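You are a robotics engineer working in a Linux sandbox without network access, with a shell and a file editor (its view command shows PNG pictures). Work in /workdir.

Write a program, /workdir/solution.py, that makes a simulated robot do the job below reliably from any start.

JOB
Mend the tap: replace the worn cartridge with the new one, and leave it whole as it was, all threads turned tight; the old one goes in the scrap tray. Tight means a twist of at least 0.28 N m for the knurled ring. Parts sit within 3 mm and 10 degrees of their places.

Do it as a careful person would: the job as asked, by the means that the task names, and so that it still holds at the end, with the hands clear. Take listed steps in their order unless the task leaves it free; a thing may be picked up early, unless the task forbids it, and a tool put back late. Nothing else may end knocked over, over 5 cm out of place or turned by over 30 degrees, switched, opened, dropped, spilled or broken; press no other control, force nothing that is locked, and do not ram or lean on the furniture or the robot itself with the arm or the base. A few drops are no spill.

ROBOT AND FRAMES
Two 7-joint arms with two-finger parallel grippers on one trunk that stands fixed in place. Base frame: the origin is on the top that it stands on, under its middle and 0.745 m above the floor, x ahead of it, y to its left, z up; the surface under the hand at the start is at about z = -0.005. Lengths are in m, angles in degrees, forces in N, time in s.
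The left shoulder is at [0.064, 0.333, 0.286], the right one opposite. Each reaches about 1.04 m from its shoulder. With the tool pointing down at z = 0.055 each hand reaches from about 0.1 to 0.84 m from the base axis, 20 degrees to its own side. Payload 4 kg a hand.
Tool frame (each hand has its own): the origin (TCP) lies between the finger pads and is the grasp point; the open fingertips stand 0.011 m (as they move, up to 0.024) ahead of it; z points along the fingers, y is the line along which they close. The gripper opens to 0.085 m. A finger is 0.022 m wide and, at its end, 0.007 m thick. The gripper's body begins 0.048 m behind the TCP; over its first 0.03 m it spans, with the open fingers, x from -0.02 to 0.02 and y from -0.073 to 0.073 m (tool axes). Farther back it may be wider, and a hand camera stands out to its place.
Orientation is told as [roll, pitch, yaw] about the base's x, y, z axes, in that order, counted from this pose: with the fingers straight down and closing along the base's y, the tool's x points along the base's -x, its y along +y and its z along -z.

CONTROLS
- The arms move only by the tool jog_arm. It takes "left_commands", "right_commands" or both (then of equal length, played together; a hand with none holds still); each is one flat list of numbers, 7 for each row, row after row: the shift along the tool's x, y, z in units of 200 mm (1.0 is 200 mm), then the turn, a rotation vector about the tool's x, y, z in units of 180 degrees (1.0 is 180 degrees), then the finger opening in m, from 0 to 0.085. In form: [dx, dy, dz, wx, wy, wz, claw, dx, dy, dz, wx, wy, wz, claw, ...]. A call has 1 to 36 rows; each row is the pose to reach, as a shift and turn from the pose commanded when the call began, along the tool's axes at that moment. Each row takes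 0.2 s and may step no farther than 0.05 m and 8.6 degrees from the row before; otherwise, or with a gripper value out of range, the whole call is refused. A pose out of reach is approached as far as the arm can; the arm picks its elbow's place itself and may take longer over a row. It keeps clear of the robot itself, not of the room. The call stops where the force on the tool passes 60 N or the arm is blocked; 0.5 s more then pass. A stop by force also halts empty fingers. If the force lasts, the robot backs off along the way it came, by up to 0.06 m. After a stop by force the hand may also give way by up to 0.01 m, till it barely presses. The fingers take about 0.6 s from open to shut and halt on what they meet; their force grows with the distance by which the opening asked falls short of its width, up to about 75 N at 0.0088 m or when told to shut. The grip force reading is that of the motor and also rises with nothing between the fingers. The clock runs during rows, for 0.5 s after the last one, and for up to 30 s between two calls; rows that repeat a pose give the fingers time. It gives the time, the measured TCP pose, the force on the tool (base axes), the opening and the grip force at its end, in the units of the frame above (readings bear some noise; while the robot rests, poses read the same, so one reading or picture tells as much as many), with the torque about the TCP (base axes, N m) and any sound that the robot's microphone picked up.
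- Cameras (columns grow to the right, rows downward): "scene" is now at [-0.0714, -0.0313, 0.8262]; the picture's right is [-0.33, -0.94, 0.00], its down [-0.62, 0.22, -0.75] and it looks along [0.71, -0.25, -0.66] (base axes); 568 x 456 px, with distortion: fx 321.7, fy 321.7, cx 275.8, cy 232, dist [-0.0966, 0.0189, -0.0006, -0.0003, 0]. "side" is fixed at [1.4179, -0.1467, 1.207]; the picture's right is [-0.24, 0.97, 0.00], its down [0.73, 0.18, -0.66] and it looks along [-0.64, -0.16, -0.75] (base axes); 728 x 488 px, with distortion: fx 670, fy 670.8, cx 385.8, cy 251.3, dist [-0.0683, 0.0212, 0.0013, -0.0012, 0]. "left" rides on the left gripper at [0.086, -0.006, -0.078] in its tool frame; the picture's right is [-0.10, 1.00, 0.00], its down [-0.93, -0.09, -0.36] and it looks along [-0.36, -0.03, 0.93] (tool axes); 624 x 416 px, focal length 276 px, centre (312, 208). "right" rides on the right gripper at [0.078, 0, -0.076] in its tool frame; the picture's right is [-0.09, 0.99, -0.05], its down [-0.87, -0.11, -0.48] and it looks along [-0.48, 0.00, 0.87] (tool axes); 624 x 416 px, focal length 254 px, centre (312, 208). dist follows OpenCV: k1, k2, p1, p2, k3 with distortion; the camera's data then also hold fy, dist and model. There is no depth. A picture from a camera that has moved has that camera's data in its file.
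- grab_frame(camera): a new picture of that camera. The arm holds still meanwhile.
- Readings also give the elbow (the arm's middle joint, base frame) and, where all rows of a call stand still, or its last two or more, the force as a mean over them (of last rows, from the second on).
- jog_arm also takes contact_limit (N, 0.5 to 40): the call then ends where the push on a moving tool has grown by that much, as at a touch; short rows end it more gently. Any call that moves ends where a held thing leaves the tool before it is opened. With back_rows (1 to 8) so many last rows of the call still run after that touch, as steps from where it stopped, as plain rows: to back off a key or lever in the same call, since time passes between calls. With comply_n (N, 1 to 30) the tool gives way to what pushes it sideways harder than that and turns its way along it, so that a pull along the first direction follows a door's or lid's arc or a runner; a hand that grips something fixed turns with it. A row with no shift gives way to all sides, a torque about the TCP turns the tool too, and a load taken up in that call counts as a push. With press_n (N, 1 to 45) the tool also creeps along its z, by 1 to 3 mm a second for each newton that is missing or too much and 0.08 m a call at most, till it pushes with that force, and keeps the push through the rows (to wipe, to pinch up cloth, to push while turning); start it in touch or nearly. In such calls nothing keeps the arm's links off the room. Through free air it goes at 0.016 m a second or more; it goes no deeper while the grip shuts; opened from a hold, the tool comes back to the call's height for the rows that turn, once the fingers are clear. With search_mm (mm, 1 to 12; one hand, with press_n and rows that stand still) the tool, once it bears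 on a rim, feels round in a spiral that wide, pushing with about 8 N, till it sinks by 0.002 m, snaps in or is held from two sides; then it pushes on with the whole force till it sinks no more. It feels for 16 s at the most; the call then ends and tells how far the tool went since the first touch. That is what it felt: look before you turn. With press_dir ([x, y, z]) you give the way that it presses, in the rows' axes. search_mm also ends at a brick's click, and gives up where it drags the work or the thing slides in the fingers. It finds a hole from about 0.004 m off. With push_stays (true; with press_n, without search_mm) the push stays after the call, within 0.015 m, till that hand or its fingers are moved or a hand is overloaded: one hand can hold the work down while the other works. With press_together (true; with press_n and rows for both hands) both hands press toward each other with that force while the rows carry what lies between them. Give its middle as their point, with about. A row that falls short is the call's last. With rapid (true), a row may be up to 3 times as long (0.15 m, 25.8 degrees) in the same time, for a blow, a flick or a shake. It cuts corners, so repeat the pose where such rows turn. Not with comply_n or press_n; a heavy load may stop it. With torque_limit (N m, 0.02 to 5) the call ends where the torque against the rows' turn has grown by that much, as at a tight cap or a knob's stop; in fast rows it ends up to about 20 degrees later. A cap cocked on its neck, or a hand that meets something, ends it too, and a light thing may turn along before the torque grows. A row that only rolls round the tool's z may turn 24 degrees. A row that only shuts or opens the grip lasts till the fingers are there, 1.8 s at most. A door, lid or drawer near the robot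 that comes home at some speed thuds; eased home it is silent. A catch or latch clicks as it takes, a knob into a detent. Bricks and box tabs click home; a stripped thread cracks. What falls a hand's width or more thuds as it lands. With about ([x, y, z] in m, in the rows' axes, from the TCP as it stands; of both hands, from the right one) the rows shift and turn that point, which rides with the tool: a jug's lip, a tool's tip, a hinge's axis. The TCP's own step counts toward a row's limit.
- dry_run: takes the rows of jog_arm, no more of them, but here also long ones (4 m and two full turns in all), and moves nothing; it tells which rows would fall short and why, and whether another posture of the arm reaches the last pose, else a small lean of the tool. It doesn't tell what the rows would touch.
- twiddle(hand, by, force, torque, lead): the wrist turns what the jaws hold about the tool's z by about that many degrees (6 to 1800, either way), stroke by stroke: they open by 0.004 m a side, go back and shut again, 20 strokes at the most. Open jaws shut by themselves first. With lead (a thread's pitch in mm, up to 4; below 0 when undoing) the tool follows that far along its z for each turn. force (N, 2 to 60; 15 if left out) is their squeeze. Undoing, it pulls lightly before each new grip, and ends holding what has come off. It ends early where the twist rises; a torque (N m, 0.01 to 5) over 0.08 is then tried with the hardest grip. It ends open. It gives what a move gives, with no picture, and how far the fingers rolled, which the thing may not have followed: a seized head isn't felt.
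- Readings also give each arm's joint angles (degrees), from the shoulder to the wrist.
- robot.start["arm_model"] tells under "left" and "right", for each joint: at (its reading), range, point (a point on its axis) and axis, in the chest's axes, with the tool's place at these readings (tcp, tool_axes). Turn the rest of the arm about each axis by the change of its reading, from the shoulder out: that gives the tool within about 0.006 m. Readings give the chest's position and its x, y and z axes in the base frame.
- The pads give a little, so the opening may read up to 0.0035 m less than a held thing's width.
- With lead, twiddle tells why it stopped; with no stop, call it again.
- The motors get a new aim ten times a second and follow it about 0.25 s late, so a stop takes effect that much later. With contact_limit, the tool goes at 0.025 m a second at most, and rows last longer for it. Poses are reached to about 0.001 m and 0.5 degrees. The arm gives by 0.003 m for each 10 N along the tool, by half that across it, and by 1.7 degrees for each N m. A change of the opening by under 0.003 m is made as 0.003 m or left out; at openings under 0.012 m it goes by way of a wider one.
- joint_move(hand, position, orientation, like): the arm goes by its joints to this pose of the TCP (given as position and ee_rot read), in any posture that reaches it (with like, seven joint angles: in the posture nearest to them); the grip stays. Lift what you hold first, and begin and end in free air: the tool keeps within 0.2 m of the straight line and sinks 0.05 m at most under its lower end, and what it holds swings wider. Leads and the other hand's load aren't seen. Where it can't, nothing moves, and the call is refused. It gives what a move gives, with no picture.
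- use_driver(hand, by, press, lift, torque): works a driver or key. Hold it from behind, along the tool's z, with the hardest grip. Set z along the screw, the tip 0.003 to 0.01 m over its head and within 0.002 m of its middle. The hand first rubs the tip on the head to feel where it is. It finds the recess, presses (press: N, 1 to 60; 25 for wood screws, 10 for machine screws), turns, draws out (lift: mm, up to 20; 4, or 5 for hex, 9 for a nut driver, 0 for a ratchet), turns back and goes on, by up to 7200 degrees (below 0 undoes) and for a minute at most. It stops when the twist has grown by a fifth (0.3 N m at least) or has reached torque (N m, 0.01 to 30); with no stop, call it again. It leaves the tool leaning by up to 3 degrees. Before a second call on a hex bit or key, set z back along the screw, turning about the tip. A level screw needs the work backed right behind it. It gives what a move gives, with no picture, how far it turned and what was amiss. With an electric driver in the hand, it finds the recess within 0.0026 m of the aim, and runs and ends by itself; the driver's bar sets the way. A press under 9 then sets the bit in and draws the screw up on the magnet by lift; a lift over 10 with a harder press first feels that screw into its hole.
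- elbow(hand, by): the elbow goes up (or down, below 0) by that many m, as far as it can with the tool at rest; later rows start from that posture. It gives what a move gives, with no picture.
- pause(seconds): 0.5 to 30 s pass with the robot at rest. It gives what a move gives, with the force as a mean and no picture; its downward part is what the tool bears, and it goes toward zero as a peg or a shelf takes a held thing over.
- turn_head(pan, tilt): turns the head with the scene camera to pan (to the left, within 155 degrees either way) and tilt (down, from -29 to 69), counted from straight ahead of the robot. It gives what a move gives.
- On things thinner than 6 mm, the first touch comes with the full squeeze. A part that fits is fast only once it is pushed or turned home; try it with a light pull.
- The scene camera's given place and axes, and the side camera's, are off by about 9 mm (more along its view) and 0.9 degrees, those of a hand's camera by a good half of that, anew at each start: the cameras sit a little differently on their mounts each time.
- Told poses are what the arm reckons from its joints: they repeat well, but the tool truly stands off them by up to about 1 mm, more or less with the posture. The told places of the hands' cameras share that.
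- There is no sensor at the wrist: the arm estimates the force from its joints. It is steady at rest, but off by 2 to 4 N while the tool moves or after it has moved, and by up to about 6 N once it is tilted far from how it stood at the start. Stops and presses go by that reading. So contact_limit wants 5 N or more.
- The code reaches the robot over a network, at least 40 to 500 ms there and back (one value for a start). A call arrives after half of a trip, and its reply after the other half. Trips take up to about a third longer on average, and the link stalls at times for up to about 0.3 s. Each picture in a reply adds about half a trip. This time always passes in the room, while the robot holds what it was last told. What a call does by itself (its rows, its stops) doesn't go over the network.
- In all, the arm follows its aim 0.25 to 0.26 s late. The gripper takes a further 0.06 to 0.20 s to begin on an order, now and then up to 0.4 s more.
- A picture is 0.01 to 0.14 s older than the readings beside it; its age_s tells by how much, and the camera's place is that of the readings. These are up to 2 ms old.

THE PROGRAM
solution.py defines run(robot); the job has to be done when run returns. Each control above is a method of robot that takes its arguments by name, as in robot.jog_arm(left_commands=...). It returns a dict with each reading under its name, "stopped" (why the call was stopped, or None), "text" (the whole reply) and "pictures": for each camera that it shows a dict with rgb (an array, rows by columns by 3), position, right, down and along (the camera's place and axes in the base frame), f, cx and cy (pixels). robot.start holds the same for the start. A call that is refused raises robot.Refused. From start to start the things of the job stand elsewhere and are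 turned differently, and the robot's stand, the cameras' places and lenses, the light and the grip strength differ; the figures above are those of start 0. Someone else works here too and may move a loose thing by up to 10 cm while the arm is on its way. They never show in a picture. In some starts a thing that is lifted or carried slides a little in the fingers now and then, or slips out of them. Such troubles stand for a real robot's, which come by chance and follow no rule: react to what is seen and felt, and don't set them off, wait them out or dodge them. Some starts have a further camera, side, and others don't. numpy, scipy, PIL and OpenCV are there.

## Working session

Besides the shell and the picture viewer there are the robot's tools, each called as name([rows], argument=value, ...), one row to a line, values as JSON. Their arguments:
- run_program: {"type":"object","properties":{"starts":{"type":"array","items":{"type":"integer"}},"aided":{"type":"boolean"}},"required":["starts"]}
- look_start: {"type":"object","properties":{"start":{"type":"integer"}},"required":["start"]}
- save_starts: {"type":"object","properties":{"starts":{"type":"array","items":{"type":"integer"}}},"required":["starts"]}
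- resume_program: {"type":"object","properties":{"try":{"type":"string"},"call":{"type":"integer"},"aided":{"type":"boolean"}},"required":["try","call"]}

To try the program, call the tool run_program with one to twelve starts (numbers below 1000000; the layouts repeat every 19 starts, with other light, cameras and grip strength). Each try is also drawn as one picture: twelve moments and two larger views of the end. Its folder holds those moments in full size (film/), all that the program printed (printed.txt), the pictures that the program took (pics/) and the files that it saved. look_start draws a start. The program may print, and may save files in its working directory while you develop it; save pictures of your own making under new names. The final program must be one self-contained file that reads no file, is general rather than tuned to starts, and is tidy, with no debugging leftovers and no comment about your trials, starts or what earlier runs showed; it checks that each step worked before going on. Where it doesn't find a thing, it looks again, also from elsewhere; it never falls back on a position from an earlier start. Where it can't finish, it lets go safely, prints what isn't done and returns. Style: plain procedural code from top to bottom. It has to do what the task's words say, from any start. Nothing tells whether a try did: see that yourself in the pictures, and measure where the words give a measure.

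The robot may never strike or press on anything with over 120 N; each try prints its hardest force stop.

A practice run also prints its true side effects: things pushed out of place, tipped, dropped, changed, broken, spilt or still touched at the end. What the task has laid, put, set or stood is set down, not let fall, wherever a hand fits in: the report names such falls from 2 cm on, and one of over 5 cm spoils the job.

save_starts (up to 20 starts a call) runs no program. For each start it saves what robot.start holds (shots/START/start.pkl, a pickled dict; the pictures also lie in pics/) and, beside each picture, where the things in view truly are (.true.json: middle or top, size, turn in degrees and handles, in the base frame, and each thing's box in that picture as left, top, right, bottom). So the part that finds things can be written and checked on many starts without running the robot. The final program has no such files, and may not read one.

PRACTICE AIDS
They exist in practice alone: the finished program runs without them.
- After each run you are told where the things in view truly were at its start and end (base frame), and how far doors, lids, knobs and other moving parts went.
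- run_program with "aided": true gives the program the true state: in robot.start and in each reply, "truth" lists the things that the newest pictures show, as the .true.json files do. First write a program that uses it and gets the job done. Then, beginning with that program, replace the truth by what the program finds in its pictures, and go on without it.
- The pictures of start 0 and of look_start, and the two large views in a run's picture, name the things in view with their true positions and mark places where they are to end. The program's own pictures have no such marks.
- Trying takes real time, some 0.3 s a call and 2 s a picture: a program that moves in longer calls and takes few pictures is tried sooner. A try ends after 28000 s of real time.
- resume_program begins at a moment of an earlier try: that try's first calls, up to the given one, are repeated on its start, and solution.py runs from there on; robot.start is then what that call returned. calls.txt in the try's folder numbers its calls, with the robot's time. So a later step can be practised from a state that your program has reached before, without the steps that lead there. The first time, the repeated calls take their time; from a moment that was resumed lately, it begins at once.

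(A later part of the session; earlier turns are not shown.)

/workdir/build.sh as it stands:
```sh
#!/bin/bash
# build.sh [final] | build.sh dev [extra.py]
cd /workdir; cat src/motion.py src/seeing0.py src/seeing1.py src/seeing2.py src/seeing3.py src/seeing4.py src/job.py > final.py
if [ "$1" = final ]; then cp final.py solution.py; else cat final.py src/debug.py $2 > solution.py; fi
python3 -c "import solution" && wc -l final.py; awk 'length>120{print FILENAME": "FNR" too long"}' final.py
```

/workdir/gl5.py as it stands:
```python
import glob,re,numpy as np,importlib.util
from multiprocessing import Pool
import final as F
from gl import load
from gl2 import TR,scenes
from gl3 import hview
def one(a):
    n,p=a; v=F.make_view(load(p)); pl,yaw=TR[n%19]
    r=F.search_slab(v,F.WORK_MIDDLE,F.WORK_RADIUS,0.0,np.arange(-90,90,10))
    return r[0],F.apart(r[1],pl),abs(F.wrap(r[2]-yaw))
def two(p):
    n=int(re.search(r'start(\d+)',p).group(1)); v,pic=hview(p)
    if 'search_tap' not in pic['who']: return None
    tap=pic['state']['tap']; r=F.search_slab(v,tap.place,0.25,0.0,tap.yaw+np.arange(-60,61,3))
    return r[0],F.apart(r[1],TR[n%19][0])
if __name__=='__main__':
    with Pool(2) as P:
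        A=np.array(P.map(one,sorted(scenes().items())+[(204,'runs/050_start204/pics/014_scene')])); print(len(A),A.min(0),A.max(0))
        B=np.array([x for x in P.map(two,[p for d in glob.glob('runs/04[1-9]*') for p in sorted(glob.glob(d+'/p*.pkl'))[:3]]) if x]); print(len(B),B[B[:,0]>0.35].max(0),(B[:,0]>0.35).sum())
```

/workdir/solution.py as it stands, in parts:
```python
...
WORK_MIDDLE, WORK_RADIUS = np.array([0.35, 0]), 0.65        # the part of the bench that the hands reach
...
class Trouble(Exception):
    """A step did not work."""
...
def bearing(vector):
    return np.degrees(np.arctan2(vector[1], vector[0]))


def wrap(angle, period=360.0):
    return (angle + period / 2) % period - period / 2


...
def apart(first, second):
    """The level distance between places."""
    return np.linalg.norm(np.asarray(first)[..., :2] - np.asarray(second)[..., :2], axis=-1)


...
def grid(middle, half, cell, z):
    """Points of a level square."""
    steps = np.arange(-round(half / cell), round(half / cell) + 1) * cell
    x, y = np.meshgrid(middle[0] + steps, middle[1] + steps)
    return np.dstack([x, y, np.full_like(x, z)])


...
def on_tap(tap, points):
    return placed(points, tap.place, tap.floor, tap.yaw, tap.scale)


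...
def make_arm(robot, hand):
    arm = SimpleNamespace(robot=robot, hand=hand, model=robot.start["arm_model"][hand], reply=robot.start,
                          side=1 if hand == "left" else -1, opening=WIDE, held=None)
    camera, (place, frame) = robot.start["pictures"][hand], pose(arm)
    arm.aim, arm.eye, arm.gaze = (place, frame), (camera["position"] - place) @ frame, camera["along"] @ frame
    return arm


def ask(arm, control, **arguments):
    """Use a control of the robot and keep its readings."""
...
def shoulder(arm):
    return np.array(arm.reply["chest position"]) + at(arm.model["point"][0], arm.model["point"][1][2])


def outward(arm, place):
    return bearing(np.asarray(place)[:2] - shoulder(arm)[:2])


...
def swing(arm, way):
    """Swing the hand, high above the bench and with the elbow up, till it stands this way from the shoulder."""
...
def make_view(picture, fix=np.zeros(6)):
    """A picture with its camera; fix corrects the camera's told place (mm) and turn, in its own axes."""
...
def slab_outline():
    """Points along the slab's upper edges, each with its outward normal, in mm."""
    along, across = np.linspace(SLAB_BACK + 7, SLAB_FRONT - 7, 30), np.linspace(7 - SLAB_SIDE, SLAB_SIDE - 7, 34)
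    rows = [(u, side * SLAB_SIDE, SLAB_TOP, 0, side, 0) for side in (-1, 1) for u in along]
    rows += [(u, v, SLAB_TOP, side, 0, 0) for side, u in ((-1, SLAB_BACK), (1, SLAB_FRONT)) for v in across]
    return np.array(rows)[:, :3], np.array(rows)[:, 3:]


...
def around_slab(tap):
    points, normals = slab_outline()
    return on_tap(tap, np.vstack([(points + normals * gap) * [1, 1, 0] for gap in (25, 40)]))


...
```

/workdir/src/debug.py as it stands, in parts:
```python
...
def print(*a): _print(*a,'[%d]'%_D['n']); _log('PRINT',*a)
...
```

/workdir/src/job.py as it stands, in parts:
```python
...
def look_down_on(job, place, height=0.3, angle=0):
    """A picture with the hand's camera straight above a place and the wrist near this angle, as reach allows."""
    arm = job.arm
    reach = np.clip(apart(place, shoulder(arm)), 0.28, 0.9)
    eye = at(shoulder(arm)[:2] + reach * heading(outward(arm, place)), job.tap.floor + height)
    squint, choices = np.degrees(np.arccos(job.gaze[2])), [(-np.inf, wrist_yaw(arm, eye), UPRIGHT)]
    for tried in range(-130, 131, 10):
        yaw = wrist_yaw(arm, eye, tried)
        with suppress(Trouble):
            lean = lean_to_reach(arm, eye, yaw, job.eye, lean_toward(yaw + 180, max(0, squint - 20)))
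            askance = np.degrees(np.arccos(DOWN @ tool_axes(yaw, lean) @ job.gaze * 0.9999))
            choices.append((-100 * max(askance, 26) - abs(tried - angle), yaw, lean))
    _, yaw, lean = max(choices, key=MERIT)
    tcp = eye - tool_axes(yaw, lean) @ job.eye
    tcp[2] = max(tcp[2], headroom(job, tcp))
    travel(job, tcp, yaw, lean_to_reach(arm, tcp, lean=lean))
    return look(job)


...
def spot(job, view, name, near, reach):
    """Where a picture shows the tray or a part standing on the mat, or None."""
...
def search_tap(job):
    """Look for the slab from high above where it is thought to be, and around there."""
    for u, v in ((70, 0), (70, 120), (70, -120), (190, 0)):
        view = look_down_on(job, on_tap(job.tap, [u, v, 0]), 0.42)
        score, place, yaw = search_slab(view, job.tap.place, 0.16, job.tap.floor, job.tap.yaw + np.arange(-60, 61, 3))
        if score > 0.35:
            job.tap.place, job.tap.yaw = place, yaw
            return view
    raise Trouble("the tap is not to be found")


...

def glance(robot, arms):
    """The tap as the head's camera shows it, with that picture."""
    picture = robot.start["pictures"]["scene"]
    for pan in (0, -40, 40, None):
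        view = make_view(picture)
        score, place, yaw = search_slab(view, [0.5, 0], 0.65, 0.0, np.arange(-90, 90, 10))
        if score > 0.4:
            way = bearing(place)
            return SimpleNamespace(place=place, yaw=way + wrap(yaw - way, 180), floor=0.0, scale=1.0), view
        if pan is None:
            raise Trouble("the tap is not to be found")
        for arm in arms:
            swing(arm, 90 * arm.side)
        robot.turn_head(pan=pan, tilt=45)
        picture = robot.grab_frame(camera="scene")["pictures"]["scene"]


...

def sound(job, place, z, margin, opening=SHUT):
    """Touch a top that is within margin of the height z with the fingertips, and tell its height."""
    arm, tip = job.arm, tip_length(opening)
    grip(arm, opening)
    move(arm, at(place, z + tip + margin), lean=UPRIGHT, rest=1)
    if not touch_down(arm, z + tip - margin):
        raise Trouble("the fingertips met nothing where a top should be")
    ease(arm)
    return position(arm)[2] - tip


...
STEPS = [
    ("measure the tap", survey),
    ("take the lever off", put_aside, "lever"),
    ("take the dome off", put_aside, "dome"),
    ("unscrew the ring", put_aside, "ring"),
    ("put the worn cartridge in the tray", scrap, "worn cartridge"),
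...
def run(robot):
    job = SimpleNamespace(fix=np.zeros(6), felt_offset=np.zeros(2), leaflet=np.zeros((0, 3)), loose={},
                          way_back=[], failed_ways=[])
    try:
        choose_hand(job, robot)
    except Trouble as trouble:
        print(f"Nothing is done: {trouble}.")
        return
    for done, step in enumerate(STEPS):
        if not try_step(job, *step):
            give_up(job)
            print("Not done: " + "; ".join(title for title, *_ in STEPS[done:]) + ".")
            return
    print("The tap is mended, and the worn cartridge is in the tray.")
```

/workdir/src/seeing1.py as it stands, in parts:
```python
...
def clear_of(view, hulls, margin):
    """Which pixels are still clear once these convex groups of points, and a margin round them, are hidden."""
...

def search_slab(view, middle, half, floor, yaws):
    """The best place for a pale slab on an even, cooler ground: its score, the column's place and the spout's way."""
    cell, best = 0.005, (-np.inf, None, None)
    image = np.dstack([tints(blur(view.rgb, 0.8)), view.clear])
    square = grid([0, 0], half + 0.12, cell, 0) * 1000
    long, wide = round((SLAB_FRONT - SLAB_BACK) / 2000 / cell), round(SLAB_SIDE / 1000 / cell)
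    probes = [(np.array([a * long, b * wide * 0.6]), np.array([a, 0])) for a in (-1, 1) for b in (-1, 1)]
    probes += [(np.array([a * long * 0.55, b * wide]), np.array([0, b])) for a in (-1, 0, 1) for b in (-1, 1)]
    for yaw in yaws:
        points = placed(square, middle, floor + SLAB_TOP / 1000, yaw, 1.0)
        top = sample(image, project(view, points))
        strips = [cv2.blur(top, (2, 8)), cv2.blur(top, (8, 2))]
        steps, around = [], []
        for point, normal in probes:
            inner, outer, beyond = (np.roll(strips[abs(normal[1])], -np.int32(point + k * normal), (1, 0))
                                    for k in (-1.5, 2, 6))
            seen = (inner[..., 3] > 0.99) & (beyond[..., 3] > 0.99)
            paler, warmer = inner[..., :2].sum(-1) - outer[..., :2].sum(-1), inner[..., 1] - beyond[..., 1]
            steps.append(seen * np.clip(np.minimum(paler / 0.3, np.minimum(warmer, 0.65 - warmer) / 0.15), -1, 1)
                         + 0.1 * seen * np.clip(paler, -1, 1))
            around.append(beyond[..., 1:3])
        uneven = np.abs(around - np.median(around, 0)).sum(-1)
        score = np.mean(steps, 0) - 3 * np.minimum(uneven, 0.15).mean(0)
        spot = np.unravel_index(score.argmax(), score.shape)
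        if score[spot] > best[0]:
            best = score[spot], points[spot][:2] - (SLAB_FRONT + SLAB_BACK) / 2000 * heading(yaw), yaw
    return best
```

```bash
cd /workdir && grep -ln "def search_slab" src/*.py && python3 - <<'P'
def sub(p,*pairs):
    s=open(p).read()
    for a,b in pairs:
        assert s.count(a)==1,(p,a,s.count(a)); s=s.replace(a,b)
    open(p,'w').write(s)
sub('src/seeing1.py',
('def search_slab(view, middle, half, floor, yaws):','def search_slab(view, middle, reach, floor, yaws):'),
('grid([0, 0], half + 0.12, cell, 0) * 1000','grid([0, 0], reach + 0.12, cell, 0) * 1000'),
('''np.minimum(uneven, 0.15).mean(0)
''','''np.minimum(uneven, 0.15).mean(0)
        score[apart(points, middle) > reach] = -np.inf
'''))
s=open('src/job.py').read()
i,j=s.index('def glance(robot, arms):'),s.index('def sound(job, place')
s=s[:i]+'''def glance(job):
    """A picture from the head. On later tries the arms go aside and the head looks about."""
    robot = job.arm.robot
    if not job.attempt:
        return make_view(robot.start["pictures"]["scene"])
    for arm in (job.arm, job.helper):
        swing(arm, 90 * arm.side)
    ask(job.arm, "turn_head", pan=(35, 0, -35)[job.attempt % 3], tilt=50)
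    return make_view(robot.grab_frame(camera="scene")["pictures"]["scene"])


def choose_hand(job):
    """Give the work to the arm that reaches it best, and put the other one aside."""
    def strain(arm):
        reach = apart(shoulder(arm), job.tap.place)
        others = [apart(shoulder(arm), thing.place) for thing in job.loose.values()]
        return reach + 10 * max(abs(reach - 0.45) - 0.15, 0) + sum(max(abs(d - 0.48) - 0.2, 0) for d in others)

    job.arm, job.helper = sorted((job.arm, job.helper), key=strain)
    swing(job.helper, 90 * job.helper.side)
    swing(job.arm, outward(job.arm, job.tap.place))


def find_tap(job):
    """Spot the tap with the head and make sure of it with a hand. A find that isn't borne out is passed over once."""
    view = glance(job)
    view.clear, job.doubted = clear_of(view, job.doubted, 0), []
    score, place, yaw = search_slab(view, WORK_MIDDLE, WORK_RADIUS, job.tap.floor, np.arange(-90, 90, 10))
    if score < 0.28:
        raise Trouble("the tap is not in sight")
    job.tap.place, job.tap.yaw = place, bearing(place) + wrap(yaw - bearing(place), 180)
    job.doubted, job.mat = [on_tap(job.tap, slab_outline()[0])], around_slab(job.tap)
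    job.loose = {name: thing for name in ("tray", "new cartridge") if (thing := spot(job, view, name, place, 0.36))}
    choose_hand(job)
    search_tap(job)


'''+s[j:]
s=s.replace('job.eye','arm.eye').replace('job.gaze','arm.gaze')
open('src/job.py','w').write(s)
sub('src/job.py',
('''on_tap(job.tap, [u, v, 0]), 0.42)
''','''on_tap(job.tap, [u, v, 0]), 0.42, (0, 70, -70)[job.attempt % 3])
'''),
('search_slab(view, job.tap.place, 0.16,','search_slab(view, job.tap.place, 0.25,'),
('''    ("measure the tap", survey),
''','''    ("find the tap", find_tap),
    ("measure the tap", survey),
'''),
('''    job = SimpleNamespace(fix=np.zeros(6), felt_offset=np.zeros(2), leaflet=np.zeros((0, 3)), loose={},
                          way_back=[], failed_ways=[])
    try:
        choose_hand(job, robot)
    except Trouble as trouble:
        print(f"Nothing is done: {trouble}.")
        return
''','''    job = SimpleNamespace(arm=make_arm(robot, "left"), helper=make_arm(robot, "right"),
                          tap=SimpleNamespace(place=WORK_MIDDLE, yaw=0.0, floor=0.0, scale=1.0),
                          fix=np.zeros(6), felt_offset=np.zeros(2), leaflet=np.zeros((0, 3)), loose={},
                          doubted=[], way_back=[], failed_ways=[])
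'''))
P
./build.sh final && diff old/solution_050.py solution.py | grep -c "^[<>]" && timeout 500 python3 gl5.py
cat > tmp/lead.py <<'P'

# test: the first two head searches give false leads; only the first two steps run
_real=search_slab; _D['lie']=2
def search_slab(view,middle,reach,floor,yaws):
    r=_real(view,middle,reach,floor,yaws)
    if reach>0.5 and _D['lie']:
        _D['lie']-=1
        return (0.5,np.array([0.6,0.45 if r[1][1]<0.05 else -0.4]),0) if _D['lie'] else (0.1,)+r[1:]
    return r
del STEPS[2:]
_survey=survey
def _s(job): _survey(job); print('tap',job.tap,job.arm.hand,list(job.loose))
STEPS[1]=(STEPS[1][0],_s)
P
./build.sh dev tmp/lead.py
```

```text
src/seeing1.py
1944 final.py
85
201 [0.31987361 0.00034942 0.        ] [0.9674586  0.04191498 9.        ]
76 [0.96361515 0.01537689] 64
1944 final.py
```

run_program(starts=[204,1009,189,144], aided=true)

```text
start 204: the program ran to its end; ended at 137 s after 65 calls; force stops 0; side effects: tap board is still touched; picture: runs/053_start204/film.png
truly, at the start (base frame, m): new cartridge middle [0.609, 0.098, 0.035], turned 101.0 degrees; chrome dome middle [0.496, -0.105, 0.118], turned 70.0 degrees; tap lever middle [0.524, -0.116, 0.143], turned 70.0 degrees; scrap tray top [0.506, 0.114, 0.006], turned -41.0 degrees; scrap tray middle [0.506, 0.114, 0.012], turned -41.0 degrees; tap leaflet middle [0.224, -0.014, 0.129], turned 74.0 degrees; mixer tap middle [0.527, -0.117, 0.055], turned 70.0 degrees; tap repair board middle [0.53, -0.143, -0.001], turned 77.0 degrees
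truly, at the end (base frame, m): new cartridge middle [0.609, 0.098, 0.035], turned 101.0 degrees; chrome dome middle [0.496, -0.105, 0.118], turned 70.0 degrees; tap lever middle [0.524, -0.116, 0.143], turned 70.0 degrees; scrap tray top [0.506, 0.114, 0.006], turned -41.0 degrees; tap repair board middle [0.53, -0.143, -0.001], turned 77.0 degrees; mixer tap middle [0.527, -0.117, 0.055], turned 70.0 degrees; tap leaflet middle [0.224, -0.014, 0.129], turned 74.0 degrees; scrap tray middle [0.506, 0.114, 0.012], turned -41.0 degrees; thread stand board middle [0.518, -0.14, -0.386], turned 77.0 degrees
Trying to find the tap: the tap is not to be found. [14]
Trying to find the tap: the tap is not in sight. [22]
tap namespace(place=array([ 0.4958, -0.1048]), yaw=np.float64(-20.173868030044368), floor=np.float64(0.0021277657447776274), scale=np.float64(0.9312527269120878)) right ['new cartridge', 'tray'] [65]
The tap is mended, and the worn cartridge is in the tray. [65]

start 1009: the program ran to its end; ended at 136 s after 65 calls; force stops 0; side effects: tap board is still touched; picture: runs/053_start1009/film.png
truly, at the start (base frame, m): new cartridge middle [0.576, 0.22, 0.039], turned 103.0 degrees; chrome dome middle [0.423, -0.022, 0.123], turned 100.0 degrees; tap lever middle [0.453, -0.016, 0.148], turned 100.0 degrees; scrap tray top [0.356, 0.231, 0.009], turned 79.0 degrees; mixer tap middle [0.456, -0.016, 0.059], turned 100.0 degrees; tap leaflet middle [0.154, 0.057, 0.121], turned 91.0 degrees; tap repair board middle [0.455, -0.016, 0.002], turned 90.0 degrees; scrap tray middle [0.356, 0.231, 0.016], turned 79.0 degrees
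truly, at the end (base frame, m): new cartridge middle [0.576, 0.22, 0.039], turned 103.0 degrees; chrome dome middle [0.423, -0.022, 0.123], turned 100.0 degrees; tap lever middle [0.453, -0.016, 0.148], turned 100.0 degrees; scrap tray top [0.356, 0.231, 0.009], turned 79.0 degrees; mixer tap middle [0.456, -0.016, 0.059], turned 100.0 degrees; tap repair board middle [0.455, -0.016, 0.002], turned 90.0 degrees; tap leaflet middle [0.154, 0.057, 0.121], turned 91.0 degrees; smokestack crown middle [0.064, -0.263, -0.188], turned -180.0 degrees; yellow thread cone middle [0.425, -0.303, -0.353], turned 90.0 degrees; scrap tray middle [0.356, 0.231, 0.016], turned 79.0 degrees; life ring middle [-0.011, -0.264, -0.189], turned -180.0 degrees; blue thread cone middle [0.526, -0.302, -0.353], turned 90.0 degrees
Trying to find the tap: the tap is not to be found. [14]
Trying to find the tap: the tap is not in sight. [22]
tap namespace(place=array([ 0.4241, -0.0227]), yaw=np.float64(10.390450519525112), floor=np.float64(0.0053395726616370705), scale=np.float64(0.9421853347962038)) left ['new cartridge', 'tray'] [65]
The tap is mended, and the worn cartridge is in the tray. [65]

start 189: the program ran to its end; ended at 135 s after 70 calls; force stops 0; side effects: tap board is still touched; picture: runs/053_start189/film.png
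truly, at the start (base frame, m): new cartridge middle [0.374, 0.466, 0.038], turned -108.0 degrees; chrome dome middle [0.412, 0.294, 0.121], turned 148.0 degrees; tap lever middle [0.428, 0.319, 0.147], turned 148.0 degrees; scrap tray top [0.246, 0.51, 0.008], turned 30.0 degrees; tap leaflet middle [0.312, 0.065, 0.139], turned 139.0 degrees; mixer tap middle [0.429, 0.322, 0.058], turned 148.0 degrees; tap repair board middle [0.454, 0.332, 0.001], turned 137.0 degrees; scrap tray middle [0.246, 0.51, 0.016], turned 30.0 degrees
truly, at the end (base frame, m): new cartridge middle [0.374, 0.466, 0.038], turned -108.0 degrees; chrome dome middle [0.412, 0.294, 0.121], turned 148.0 degrees; tap lever middle [0.428, 0.319, 0.147], turned 148.0 degrees; scrap tray top [0.246, 0.51, 0.008], turned 30.0 degrees; tap repair board middle [0.454, 0.332, 0.001], turned 137.0 degrees; mixer tap middle [0.429, 0.322, 0.058], turned 148.0 degrees; tap leaflet middle [0.312, 0.065, 0.139], turned 139.0 degrees; scrap tray middle [0.246, 0.51, 0.016], turned 30.0 degrees
Trying to find the tap: the tap is not to be found. [14]
Trying to find the tap: the tap is not in sight. [22]
tap namespace(place=array([0.4123, 0.2939]), yaw=np.float64(58.31489204777418), floor=np.float64(0.003641001775590549), scale=np.float64(0.9395644447635236)) left ['new cartridge', 'tray'] [70]
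The tap is mended, and the worn cartridge is in the tray. [70]

start 144: the program ran to its end; ended at 131 s after 66 calls; force stops 0; side effects: tap board is still touched; picture: runs/053_start144/film.png
truly, at the start (base frame, m): new cartridge middle [0.626, -0.351, 0.037], turned 28.0 degrees; chrome dome middle [0.353, -0.412, 0.129], turned 46.0 degrees; tap lever middle [0.377, -0.435, 0.157], turned 46.0 degrees; scrap tray top [0.515, -0.238, 0.004], turned 47.0 degrees; tap leaflet middle [0.283, -0.109, 0.129], turned 42.0 degrees; scrap tray middle [0.515, -0.238, 0.011], turned 47.0 degrees; mixer tap middle [0.379, -0.437, 0.059], turned 46.0 degrees; tap repair board middle [0.395, -0.47, -0.003], turned 37.0 degrees
truly, at the end (base frame, m): new cartridge middle [0.626, -0.351, 0.037], turned 28.0 degrees; chrome dome middle [0.353, -0.412, 0.129], turned 46.0 degrees; tap lever middle [0.377, -0.435, 0.157], turned 46.0 degrees; scrap tray top [0.515, -0.238, 0.004], turned 47.0 degrees; tap repair board middle [0.395, -0.47, -0.003], turned 37.0 degrees; mixer tap middle [0.379, -0.437, 0.059], turned 46.0 degrees; scrap tray middle [0.515, -0.238, 0.011], turned 47.0 degrees
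Trying to find the tap: the tap is not to be found. [14]
Trying to find the tap: the tap is not in sight. [22]
tap namespace(place=array([ 0.3525, -0.4119]), yaw=np.float64(-44.11115113548242), floor=np.float64(5.767084531847949e-05), scale=np.float64(1.034097369971552)) right ['new cartridge', 'tray'] [66]
The tap is mended, and the worn cartridge is in the tray. [66]
```

```bash
cd /workdir && ./build.sh final && cp solution.py old/solution_054.py && grep -n -i "truth\|pickle\|open(\|debug\|_D\[" solution.py
```

```text
1944 final.py
```

run_program(starts=[216,217,218,219,220,221,222,223,224,225,226,227])

```text
start 216: the program ran to its end; ended at 971 s after 484 calls; force stops 0; side effects: none; picture: runs/054_start216/film.png
truly, at the start (base frame, m): new cartridge middle [0.417, 0.47, 0.041], turned 71.0 degrees; chrome dome middle [0.405, 0.245, 0.125], turned 123.0 degrees; tap lever middle [0.43, 0.261, 0.15], turned 123.0 degrees; scrap tray top [0.223, 0.402, 0.01], turned -120.0 degrees; tap leaflet middle [0.264, 0.022, 0.128], turned 130.0 degrees; mixer tap middle [0.432, 0.263, 0.061], turned 123.0 degrees; tap repair board middle [0.463, 0.262, 0.003], turned 132.0 degrees; scrap tray middle [0.223, 0.402, 0.017], turned -120.0 degrees
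truly, at the end (base frame, m): new cartridge middle [0.402, 0.248, 0.115], turned 120.0 degrees; chrome dome middle [0.401, 0.247, 0.125], turned 120.0 degrees; tap lever middle [0.428, 0.262, 0.15], turned 120.0 degrees; worn cartridge middle [0.219, 0.399, 0.044], turned 28.0 degrees; scrap tray top [0.224, 0.402, 0.01], turned -120.0 degrees; mixer tap middle [0.43, 0.264, 0.061], turned 120.0 degrees; tap repair board middle [0.466, 0.263, 0.003], turned 132.0 degrees; scrap tray middle [0.224, 0.402, 0.017], turned -120.0 degrees; tap leaflet middle [0.264, 0.022, 0.128], turned 130.0 degrees
The tap is mended, and the worn cartridge is in the tray.

start 217: the program ran to its end; ended at 850 s after 432 calls; force stops 0; side effects: none; picture: runs/054_start217/film.png
truly, at the start (base frame, m): new cartridge middle [0.68, 0.117, 0.042], turned 131.0 degrees; chrome dome middle [0.446, -0.078, 0.13], turned 80.0 degrees; tap lever middle [0.478, -0.083, 0.156], turned 80.0 degrees; scrap tray top [0.538, 0.115, 0.01], turned -120.0 degrees; tap leaflet middle [0.193, 0.039, 0.131], turned 83.0 degrees; mixer tap middle [0.48, -0.083, 0.063], turned 80.0 degrees; scrap tray middle [0.538, 0.115, 0.017], turned -120.0 degrees
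truly, at the end (base frame, m): new cartridge middle [0.449, -0.077, 0.12], turned 80.0 degrees; chrome dome middle [0.448, -0.077, 0.13], turned 80.0 degrees; tap lever middle [0.479, -0.082, 0.156], turned 80.0 degrees; worn cartridge middle [0.538, 0.117, 0.046], turned -135.0 degrees; scrap tray top [0.538, 0.115, 0.01], turned -120.0 degrees; mixer tap middle [0.481, -0.083, 0.063], turned 80.0 degrees; tap repair board middle [0.509, -0.079, 0.003], turned 79.0 degrees; tap leaflet middle [0.193, 0.039, 0.131], turned 83.0 degrees; scrap tray middle [0.538, 0.115, 0.017], turned -120.0 degrees
The tap is mended, and the worn cartridge is in the tray.

start 218: the program ran to its end; ended at 831 s after 478 calls; force stops 0; side effects: none; picture: runs/054_start218/film.png
truly, at the start (base frame, m): new cartridge middle [0.621, -0.219, 0.035], turned 168.0 degrees; chrome dome middle [0.423, -0.25, 0.124], turned 41.0 degrees; tap lever middle [0.444, -0.274, 0.15], turned 41.0 degrees; scrap tray top [0.539, -0.024, 0.003], turned -149.0 degrees; tap leaflet middle [0.205, -0.072, 0.124], turned 62.0 degrees
truly, at the end (base frame, m): new cartridge middle [0.424, -0.252, 0.113], turned 46.0 degrees; chrome dome middle [0.423, -0.251, 0.124], turned 46.0 degrees; tap lever middle [0.446, -0.274, 0.15], turned 46.0 degrees; worn cartridge middle [0.539, -0.023, 0.039], turned -164.0 degrees; scrap tray top [0.541, -0.023, 0.003], turned -149.0 degrees; mixer tap middle [0.448, -0.275, 0.056], turned 46.0 degrees; tap repair board middle [0.46, -0.292, -0.004], turned 52.0 degrees; tap leaflet middle [0.205, -0.072, 0.124], turned 62.0 degrees; scrap tray middle [0.541, -0.023, 0.01], turned -149.0 degrees
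The tap is mended, and the worn cartridge is in the tray.

start 219: the program ran to its end; ended at 823 s after 473 calls; force stops 0; side effects: none; picture: runs/054_start219/film.png
truly, at the start (base frame, m): new cartridge middle [0.713, 0.048, 0.035], turned -65.0 degrees; chrome dome middle [0.497, -0.096, 0.121], turned 70.0 degrees; tap lever middle [0.526, -0.106, 0.147], turned 70.0 degrees; scrap tray top [0.597, 0.095, 0.004], turned -83.0 degrees; mixer tap middle [0.529, -0.107, 0.056], turned 70.0 degrees; tap leaflet middle [0.231, -0.022, 0.117], turned 79.0 degrees; tap repair board middle [0.553, -0.134, -0.003], turned 76.0 degrees
truly, at the end (base frame, m): new cartridge middle [0.499, -0.096, 0.111], turned 71.0 degrees; chrome dome middle [0.498, -0.095, 0.121], turned 70.0 degrees; tap lever middle [0.527, -0.106, 0.147], turned 70.0 degrees; worn cartridge middle [0.597, 0.096, 0.039], turned -146.0 degrees; scrap tray top [0.598, 0.095, 0.004], turned -83.0 degrees; mixer tap middle [0.529, -0.107, 0.056], turned 70.0 degrees; tap repair board middle [0.553, -0.134, -0.003], turned 76.0 degrees; tap leaflet middle [0.231, -0.022, 0.117], turned 79.0 degrees; scrap tray middle [0.598, 0.095, 0.011], turned -83.0 degrees
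Trying to take the lever off: the lever does not stand where it was put.
The tap is mended, and the worn cartridge is in the tray.

start 220: the program ran to its end; ended at 802 s after 463 calls; force stops 0; side effects: none; picture: runs/054_start220/film.png
truly, at the start (base frame, m): new cartridge middle [0.626, -0.351, 0.037], turned 28.0 degrees; chrome dome middle [0.353, -0.412, 0.129], turned 46.0 degrees; tap lever middle [0.377, -0.435, 0.157], turned 46.0 degrees; scrap tray top [0.515, -0.238, 0.004], turned 47.0 degrees; mixer tap middle [0.379, -0.437, 0.059], turned 46.0 degrees; tap repair board middle [0.395, -0.47, -0.003], turned 37.0 degrees; tap leaflet middle [0.283, -0.109, 0.129], turned 42.0 degrees
truly, at the end (base frame, m): new cartridge middle [0.354, -0.414, 0.119], turned 46.0 degrees; chrome dome middle [0.353, -0.413, 0.129], turned 45.0 degrees; tap lever middle [0.377, -0.437, 0.157], turned 46.0 degrees; worn cartridge middle [0.516, -0.237, 0.041], turned -170.0 degrees; scrap tray top [0.515, -0.239, 0.004], turned 47.0 degrees; mixer tap middle [0.379, -0.439, 0.059], turned 46.0 degrees; tap repair board middle [0.396, -0.471, -0.003], turned 37.0 degrees; tap leaflet middle [0.283, -0.109, 0.129], turned 42.0 degrees; scrap tray middle [0.515, -0.239, 0.011], turned 47.0 degrees
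Trying to find the tap: the tap is not in sight.
The tap is mended, and the worn cartridge is in the tray.

start 221: the program ran to its end; ended at 825 s after 459 calls; force stops 0; side effects: none; picture: runs/054_start221/film.png
truly, at the start (base frame, m): new cartridge middle [0.62, 0.225, 0.043], turned 19.0 degrees; chrome dome middle [0.542, 0.034, 0.134], turned 94.0 degrees; tap lever middle [0.575, 0.037, 0.162], turned 94.0 degrees; scrap tray top [0.484, 0.226, 0.01], turned -172.0 degrees; tap leaflet middle [0.246, 0.025, 0.136], turned 97.0 degrees; mixer tap middle [0.577, 0.037, 0.065], turned 94.0 degrees; scrap tray middle [0.484, 0.226, 0.017], turned -172.0 degrees; tap repair board middle [0.587, 0.038, 0.003], turned 94.0 degrees
truly, at the end (base frame, m): new cartridge middle [0.544, 0.033, 0.124], turned 95.0 degrees; chrome dome middle [0.543, 0.033, 0.134], turned 94.0 degrees; tap lever middle [0.576, 0.036, 0.162], turned 94.0 degrees; worn cartridge middle [0.484, 0.224, 0.047], turned -14.0 degrees; scrap tray top [0.484, 0.226, 0.01], turned -172.0 degrees; mixer tap middle [0.579, 0.036, 0.065], turned 94.0 degrees; tap repair board middle [0.588, 0.037, 0.003], turned 94.0 degrees; scrap tray middle [0.484, 0.226, 0.017], turned -172.0 degrees; tap leaflet middle [0.246, 0.025, 0.136], turned 97.0 degrees
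The tap is mended, and the worn cartridge is in the tray.

start 222: the program ran to its end; ended at 908 s after 494 calls; force stops 0; side effects: none; picture: runs/054_start222/film.png
truly, at the start (base frame, m): new cartridge middle [0.574, -0.083, 0.039], turned -48.0 degrees; chrome dome middle [0.45, -0.254, 0.122], turned 57.0 degrees; tap lever middle [0.475, -0.27, 0.147], turned 57.0 degrees; scrap tray top [0.71, -0.075, 0.01], turned -13.0 degrees; tap leaflet middle [0.252, -0.028, 0.124], turned 66.0 degrees; mixer tap middle [0.477, -0.271, 0.059], turned 57.0 degrees; tap repair board middle [0.497, -0.278, 0.003], turned 53.0 degrees
truly, at the end (base frame, m): new cartridge middle [0.453, -0.26, 0.112], turned 56.0 degrees; chrome dome middle [0.452, -0.26, 0.122], turned 56.0 degrees; tap lever middle [0.476, -0.277, 0.147], turned 56.0 degrees; worn cartridge middle [0.711, -0.075, 0.043], turned -160.0 degrees; scrap tray top [0.712, -0.076, 0.01], turned -13.0 degrees; mixer tap middle [0.478, -0.278, 0.059], turned 56.0 degrees; tap repair board middle [0.5, -0.279, 0.003], turned 53.0 degrees; tap leaflet middle [0.252, -0.028, 0.124], turned 66.0 degrees; scrap tray middle [0.712, -0.076, 0.017], turned -13.0 degrees
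The tap is mended, and the worn cartridge is in the tray.

start 223: the program ran to its end; ended at 850 s after 495 calls; force stops 0; side effects: none; picture: runs/054_start223/film.png
truly, at the start (base frame, m): new cartridge middle [0.609, 0.098, 0.035], turned 101.0 degrees; chrome dome middle [0.496, -0.105, 0.118], turned 70.0 degrees; tap lever middle [0.524, -0.116, 0.143], turned 70.0 degrees; scrap tray top [0.506, 0.114, 0.006], turned -41.0 degrees; tap leaflet middle [0.224, -0.014, 0.129], turned 74.0 degrees; mixer tap middle [0.527, -0.117, 0.055], turned 70.0 degrees; scrap tray middle [0.506, 0.114, 0.012], turned -41.0 degrees; tap repair board middle [0.53, -0.143, -0.001], turned 77.0 degrees
truly, at the end (base frame, m): new cartridge middle [0.5, -0.106, 0.109], turned 69.0 degrees; chrome dome middle [0.499, -0.105, 0.118], turned 71.0 degrees; tap lever middle [0.527, -0.116, 0.143], turned 70.0 degrees; worn cartridge middle [0.507, 0.115, 0.039], turned -140.0 degrees; scrap tray top [0.508, 0.114, 0.006], turned -41.0 degrees; mixer tap middle [0.529, -0.117, 0.055], turned 70.0 degrees; tap repair board middle [0.533, -0.143, -0.001], turned 77.0 degrees; tap leaflet middle [0.224, -0.014, 0.129], turned 74.0 degrees; scrap tray middle [0.508, 0.114, 0.012], turned -41.0 degrees
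The tap is mended, and the worn cartridge is in the tray.

start 224: the program ran to its end; ended at 863 s after 513 calls; force stops 0; side effects: none; picture: runs/054_start224/film.png
truly, at the start (base frame, m): new cartridge middle [0.676, -0.037, 0.038], turned -154.0 degrees; chrome dome middle [0.457, -0.248, 0.122], turned 63.0 degrees; tap lever middle [0.484, -0.261, 0.147], turned 63.0 degrees; scrap tray top [0.583, -0.004, 0.009], turned 168.0 degrees; tap leaflet middle [0.286, 0.033, 0.124], turned 51.0 degrees; mixer tap middle [0.486, -0.263, 0.058], turned 63.0 degrees; tap repair board middle [0.492, -0.255, 0.001], turned 51.0 degrees
truly, at the end (base frame, m): new cartridge middle [0.458, -0.249, 0.112], turned 65.0 degrees; chrome dome middle [0.456, -0.249, 0.122], turned 64.0 degrees; tap lever middle [0.484, -0.262, 0.147], turned 64.0 degrees; worn cartridge middle [0.585, -0.003, 0.042], turned -147.0 degrees; scrap tray top [0.584, -0.005, 0.009], turned 168.0 degrees; mixer tap middle [0.486, -0.263, 0.058], turned 64.0 degrees; tap repair board middle [0.494, -0.257, 0.001], turned 51.0 degrees; tap leaflet middle [0.286, 0.033, 0.124], turned 51.0 degrees; scrap tray middle [0.584, -0.005, 0.015], turned 168.0 degrees
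The tap is mended, and the worn cartridge is in the tray.

start 225: the program ran to its end; ended at 909 s after 462 calls; force stops 0; side effects: none; picture: runs/054_start225/film.png
truly, at the start (base frame, m): new cartridge middle [0.343, 0.23, 0.038], turned 81.0 degrees; chrome dome middle [0.437, 0.253, 0.129], turned 117.0 degrees; tap lever middle [0.466, 0.268, 0.157], turned 117.0 degrees; scrap tray top [0.336, 0.45, 0.005], turned 19.0 degrees; tap leaflet middle [0.212, 0.058, 0.131], turned 115.0 degrees; scrap tray middle [0.336, 0.45, 0.012], turned 19.0 degrees; mixer tap middle [0.469, 0.269, 0.06], turned 117.0 degrees
truly, at the end (base frame, m): new cartridge middle [0.439, 0.254, 0.119], turned 116.0 degrees; chrome dome middle [0.438, 0.254, 0.129], turned 117.0 degrees; tap lever middle [0.467, 0.268, 0.157], turned 116.0 degrees; worn cartridge middle [0.336, 0.449, 0.042], turned 21.0 degrees; scrap tray top [0.337, 0.45, 0.005], turned 19.0 degrees; mixer tap middle [0.47, 0.27, 0.06], turned 117.0 degrees; tap repair board middle [0.478, 0.255, -0.002], turned 126.0 degrees; scrap tray middle [0.337, 0.45, 0.012], turned 19.0 degrees; tap leaflet middle [0.212, 0.058, 0.131], turned 115.0 degrees
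The tap is mended, and the worn cartridge is in the tray.

start 226: the program ran to its end; ended at 847 s after 471 calls; force stops 0; side effects: none; picture: runs/054_start226/film.png
truly, at the start (base frame, m): new cartridge middle [0.706, 0.061, 0.038], turned -125.0 degrees; chrome dome middle [0.55, -0.093, 0.126], turned 68.0 degrees; tap lever middle [0.579, -0.104, 0.153], turned 68.0 degrees; scrap tray top [0.614, 0.124, 0.007], turned 87.0 degrees; tap leaflet middle [0.255, -0.064, 0.124], turned 67.0 degrees
truly, at the end (base frame, m): new cartridge middle [0.551, -0.094, 0.116], turned 69.0 degrees; chrome dome middle [0.55, -0.094, 0.126], turned 68.0 degrees; tap lever middle [0.579, -0.105, 0.153], turned 68.0 degrees; worn cartridge middle [0.614, 0.125, 0.042], turned -141.0 degrees; scrap tray top [0.615, 0.124, 0.007], turned 87.0 degrees; mixer tap middle [0.582, -0.107, 0.059], turned 68.0 degrees; tap repair board middle [0.582, -0.129, 0.0], turned 78.0 degrees; tap leaflet middle [0.255, -0.064, 0.124], turned 67.0 degrees; scrap tray middle [0.615, 0.124, 0.014], turned 87.0 degrees
The tap is mended, and the worn cartridge is in the tray.

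start 227: the program ran to its end; ended at 1002 s after 576 calls; force stops 0; side effects: none; picture: runs/054_start227/film.png
truly, at the start (base frame, m): new cartridge middle [0.375, 0.466, 0.038], turned -108.0 degrees; chrome dome middle [0.412, 0.294, 0.121], turned 148.0 degrees; tap lever middle [0.428, 0.319, 0.147], turned 148.0 degrees; scrap tray top [0.246, 0.51, 0.008], turned 30.0 degrees; tap leaflet middle [0.312, 0.065, 0.139], turned 139.0 degrees; scrap tray middle [0.246, 0.51, 0.016], turned 30.0 degrees; mixer tap middle [0.429, 0.321, 0.058], turned 148.0 degrees
truly, at the end (base frame, m): new cartridge middle [0.412, 0.296, 0.112], turned 147.0 degrees; chrome dome middle [0.412, 0.295, 0.121], turned 147.0 degrees; tap lever middle [0.428, 0.32, 0.147], turned 147.0 degrees; worn cartridge middle [0.246, 0.507, 0.042], turned 66.0 degrees; scrap tray top [0.247, 0.511, 0.008], turned 30.0 degrees; mixer tap middle [0.429, 0.322, 0.058], turned 147.0 degrees; tap repair board middle [0.456, 0.333, 0.001], turned 137.0 degrees; scrap tray middle [0.247, 0.511, 0.016], turned 30.0 degrees; tap leaflet middle [0.312, 0.065, 0.139], turned 139.0 degrees
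The tap is mended, and the worn cartridge is in the tray.
```

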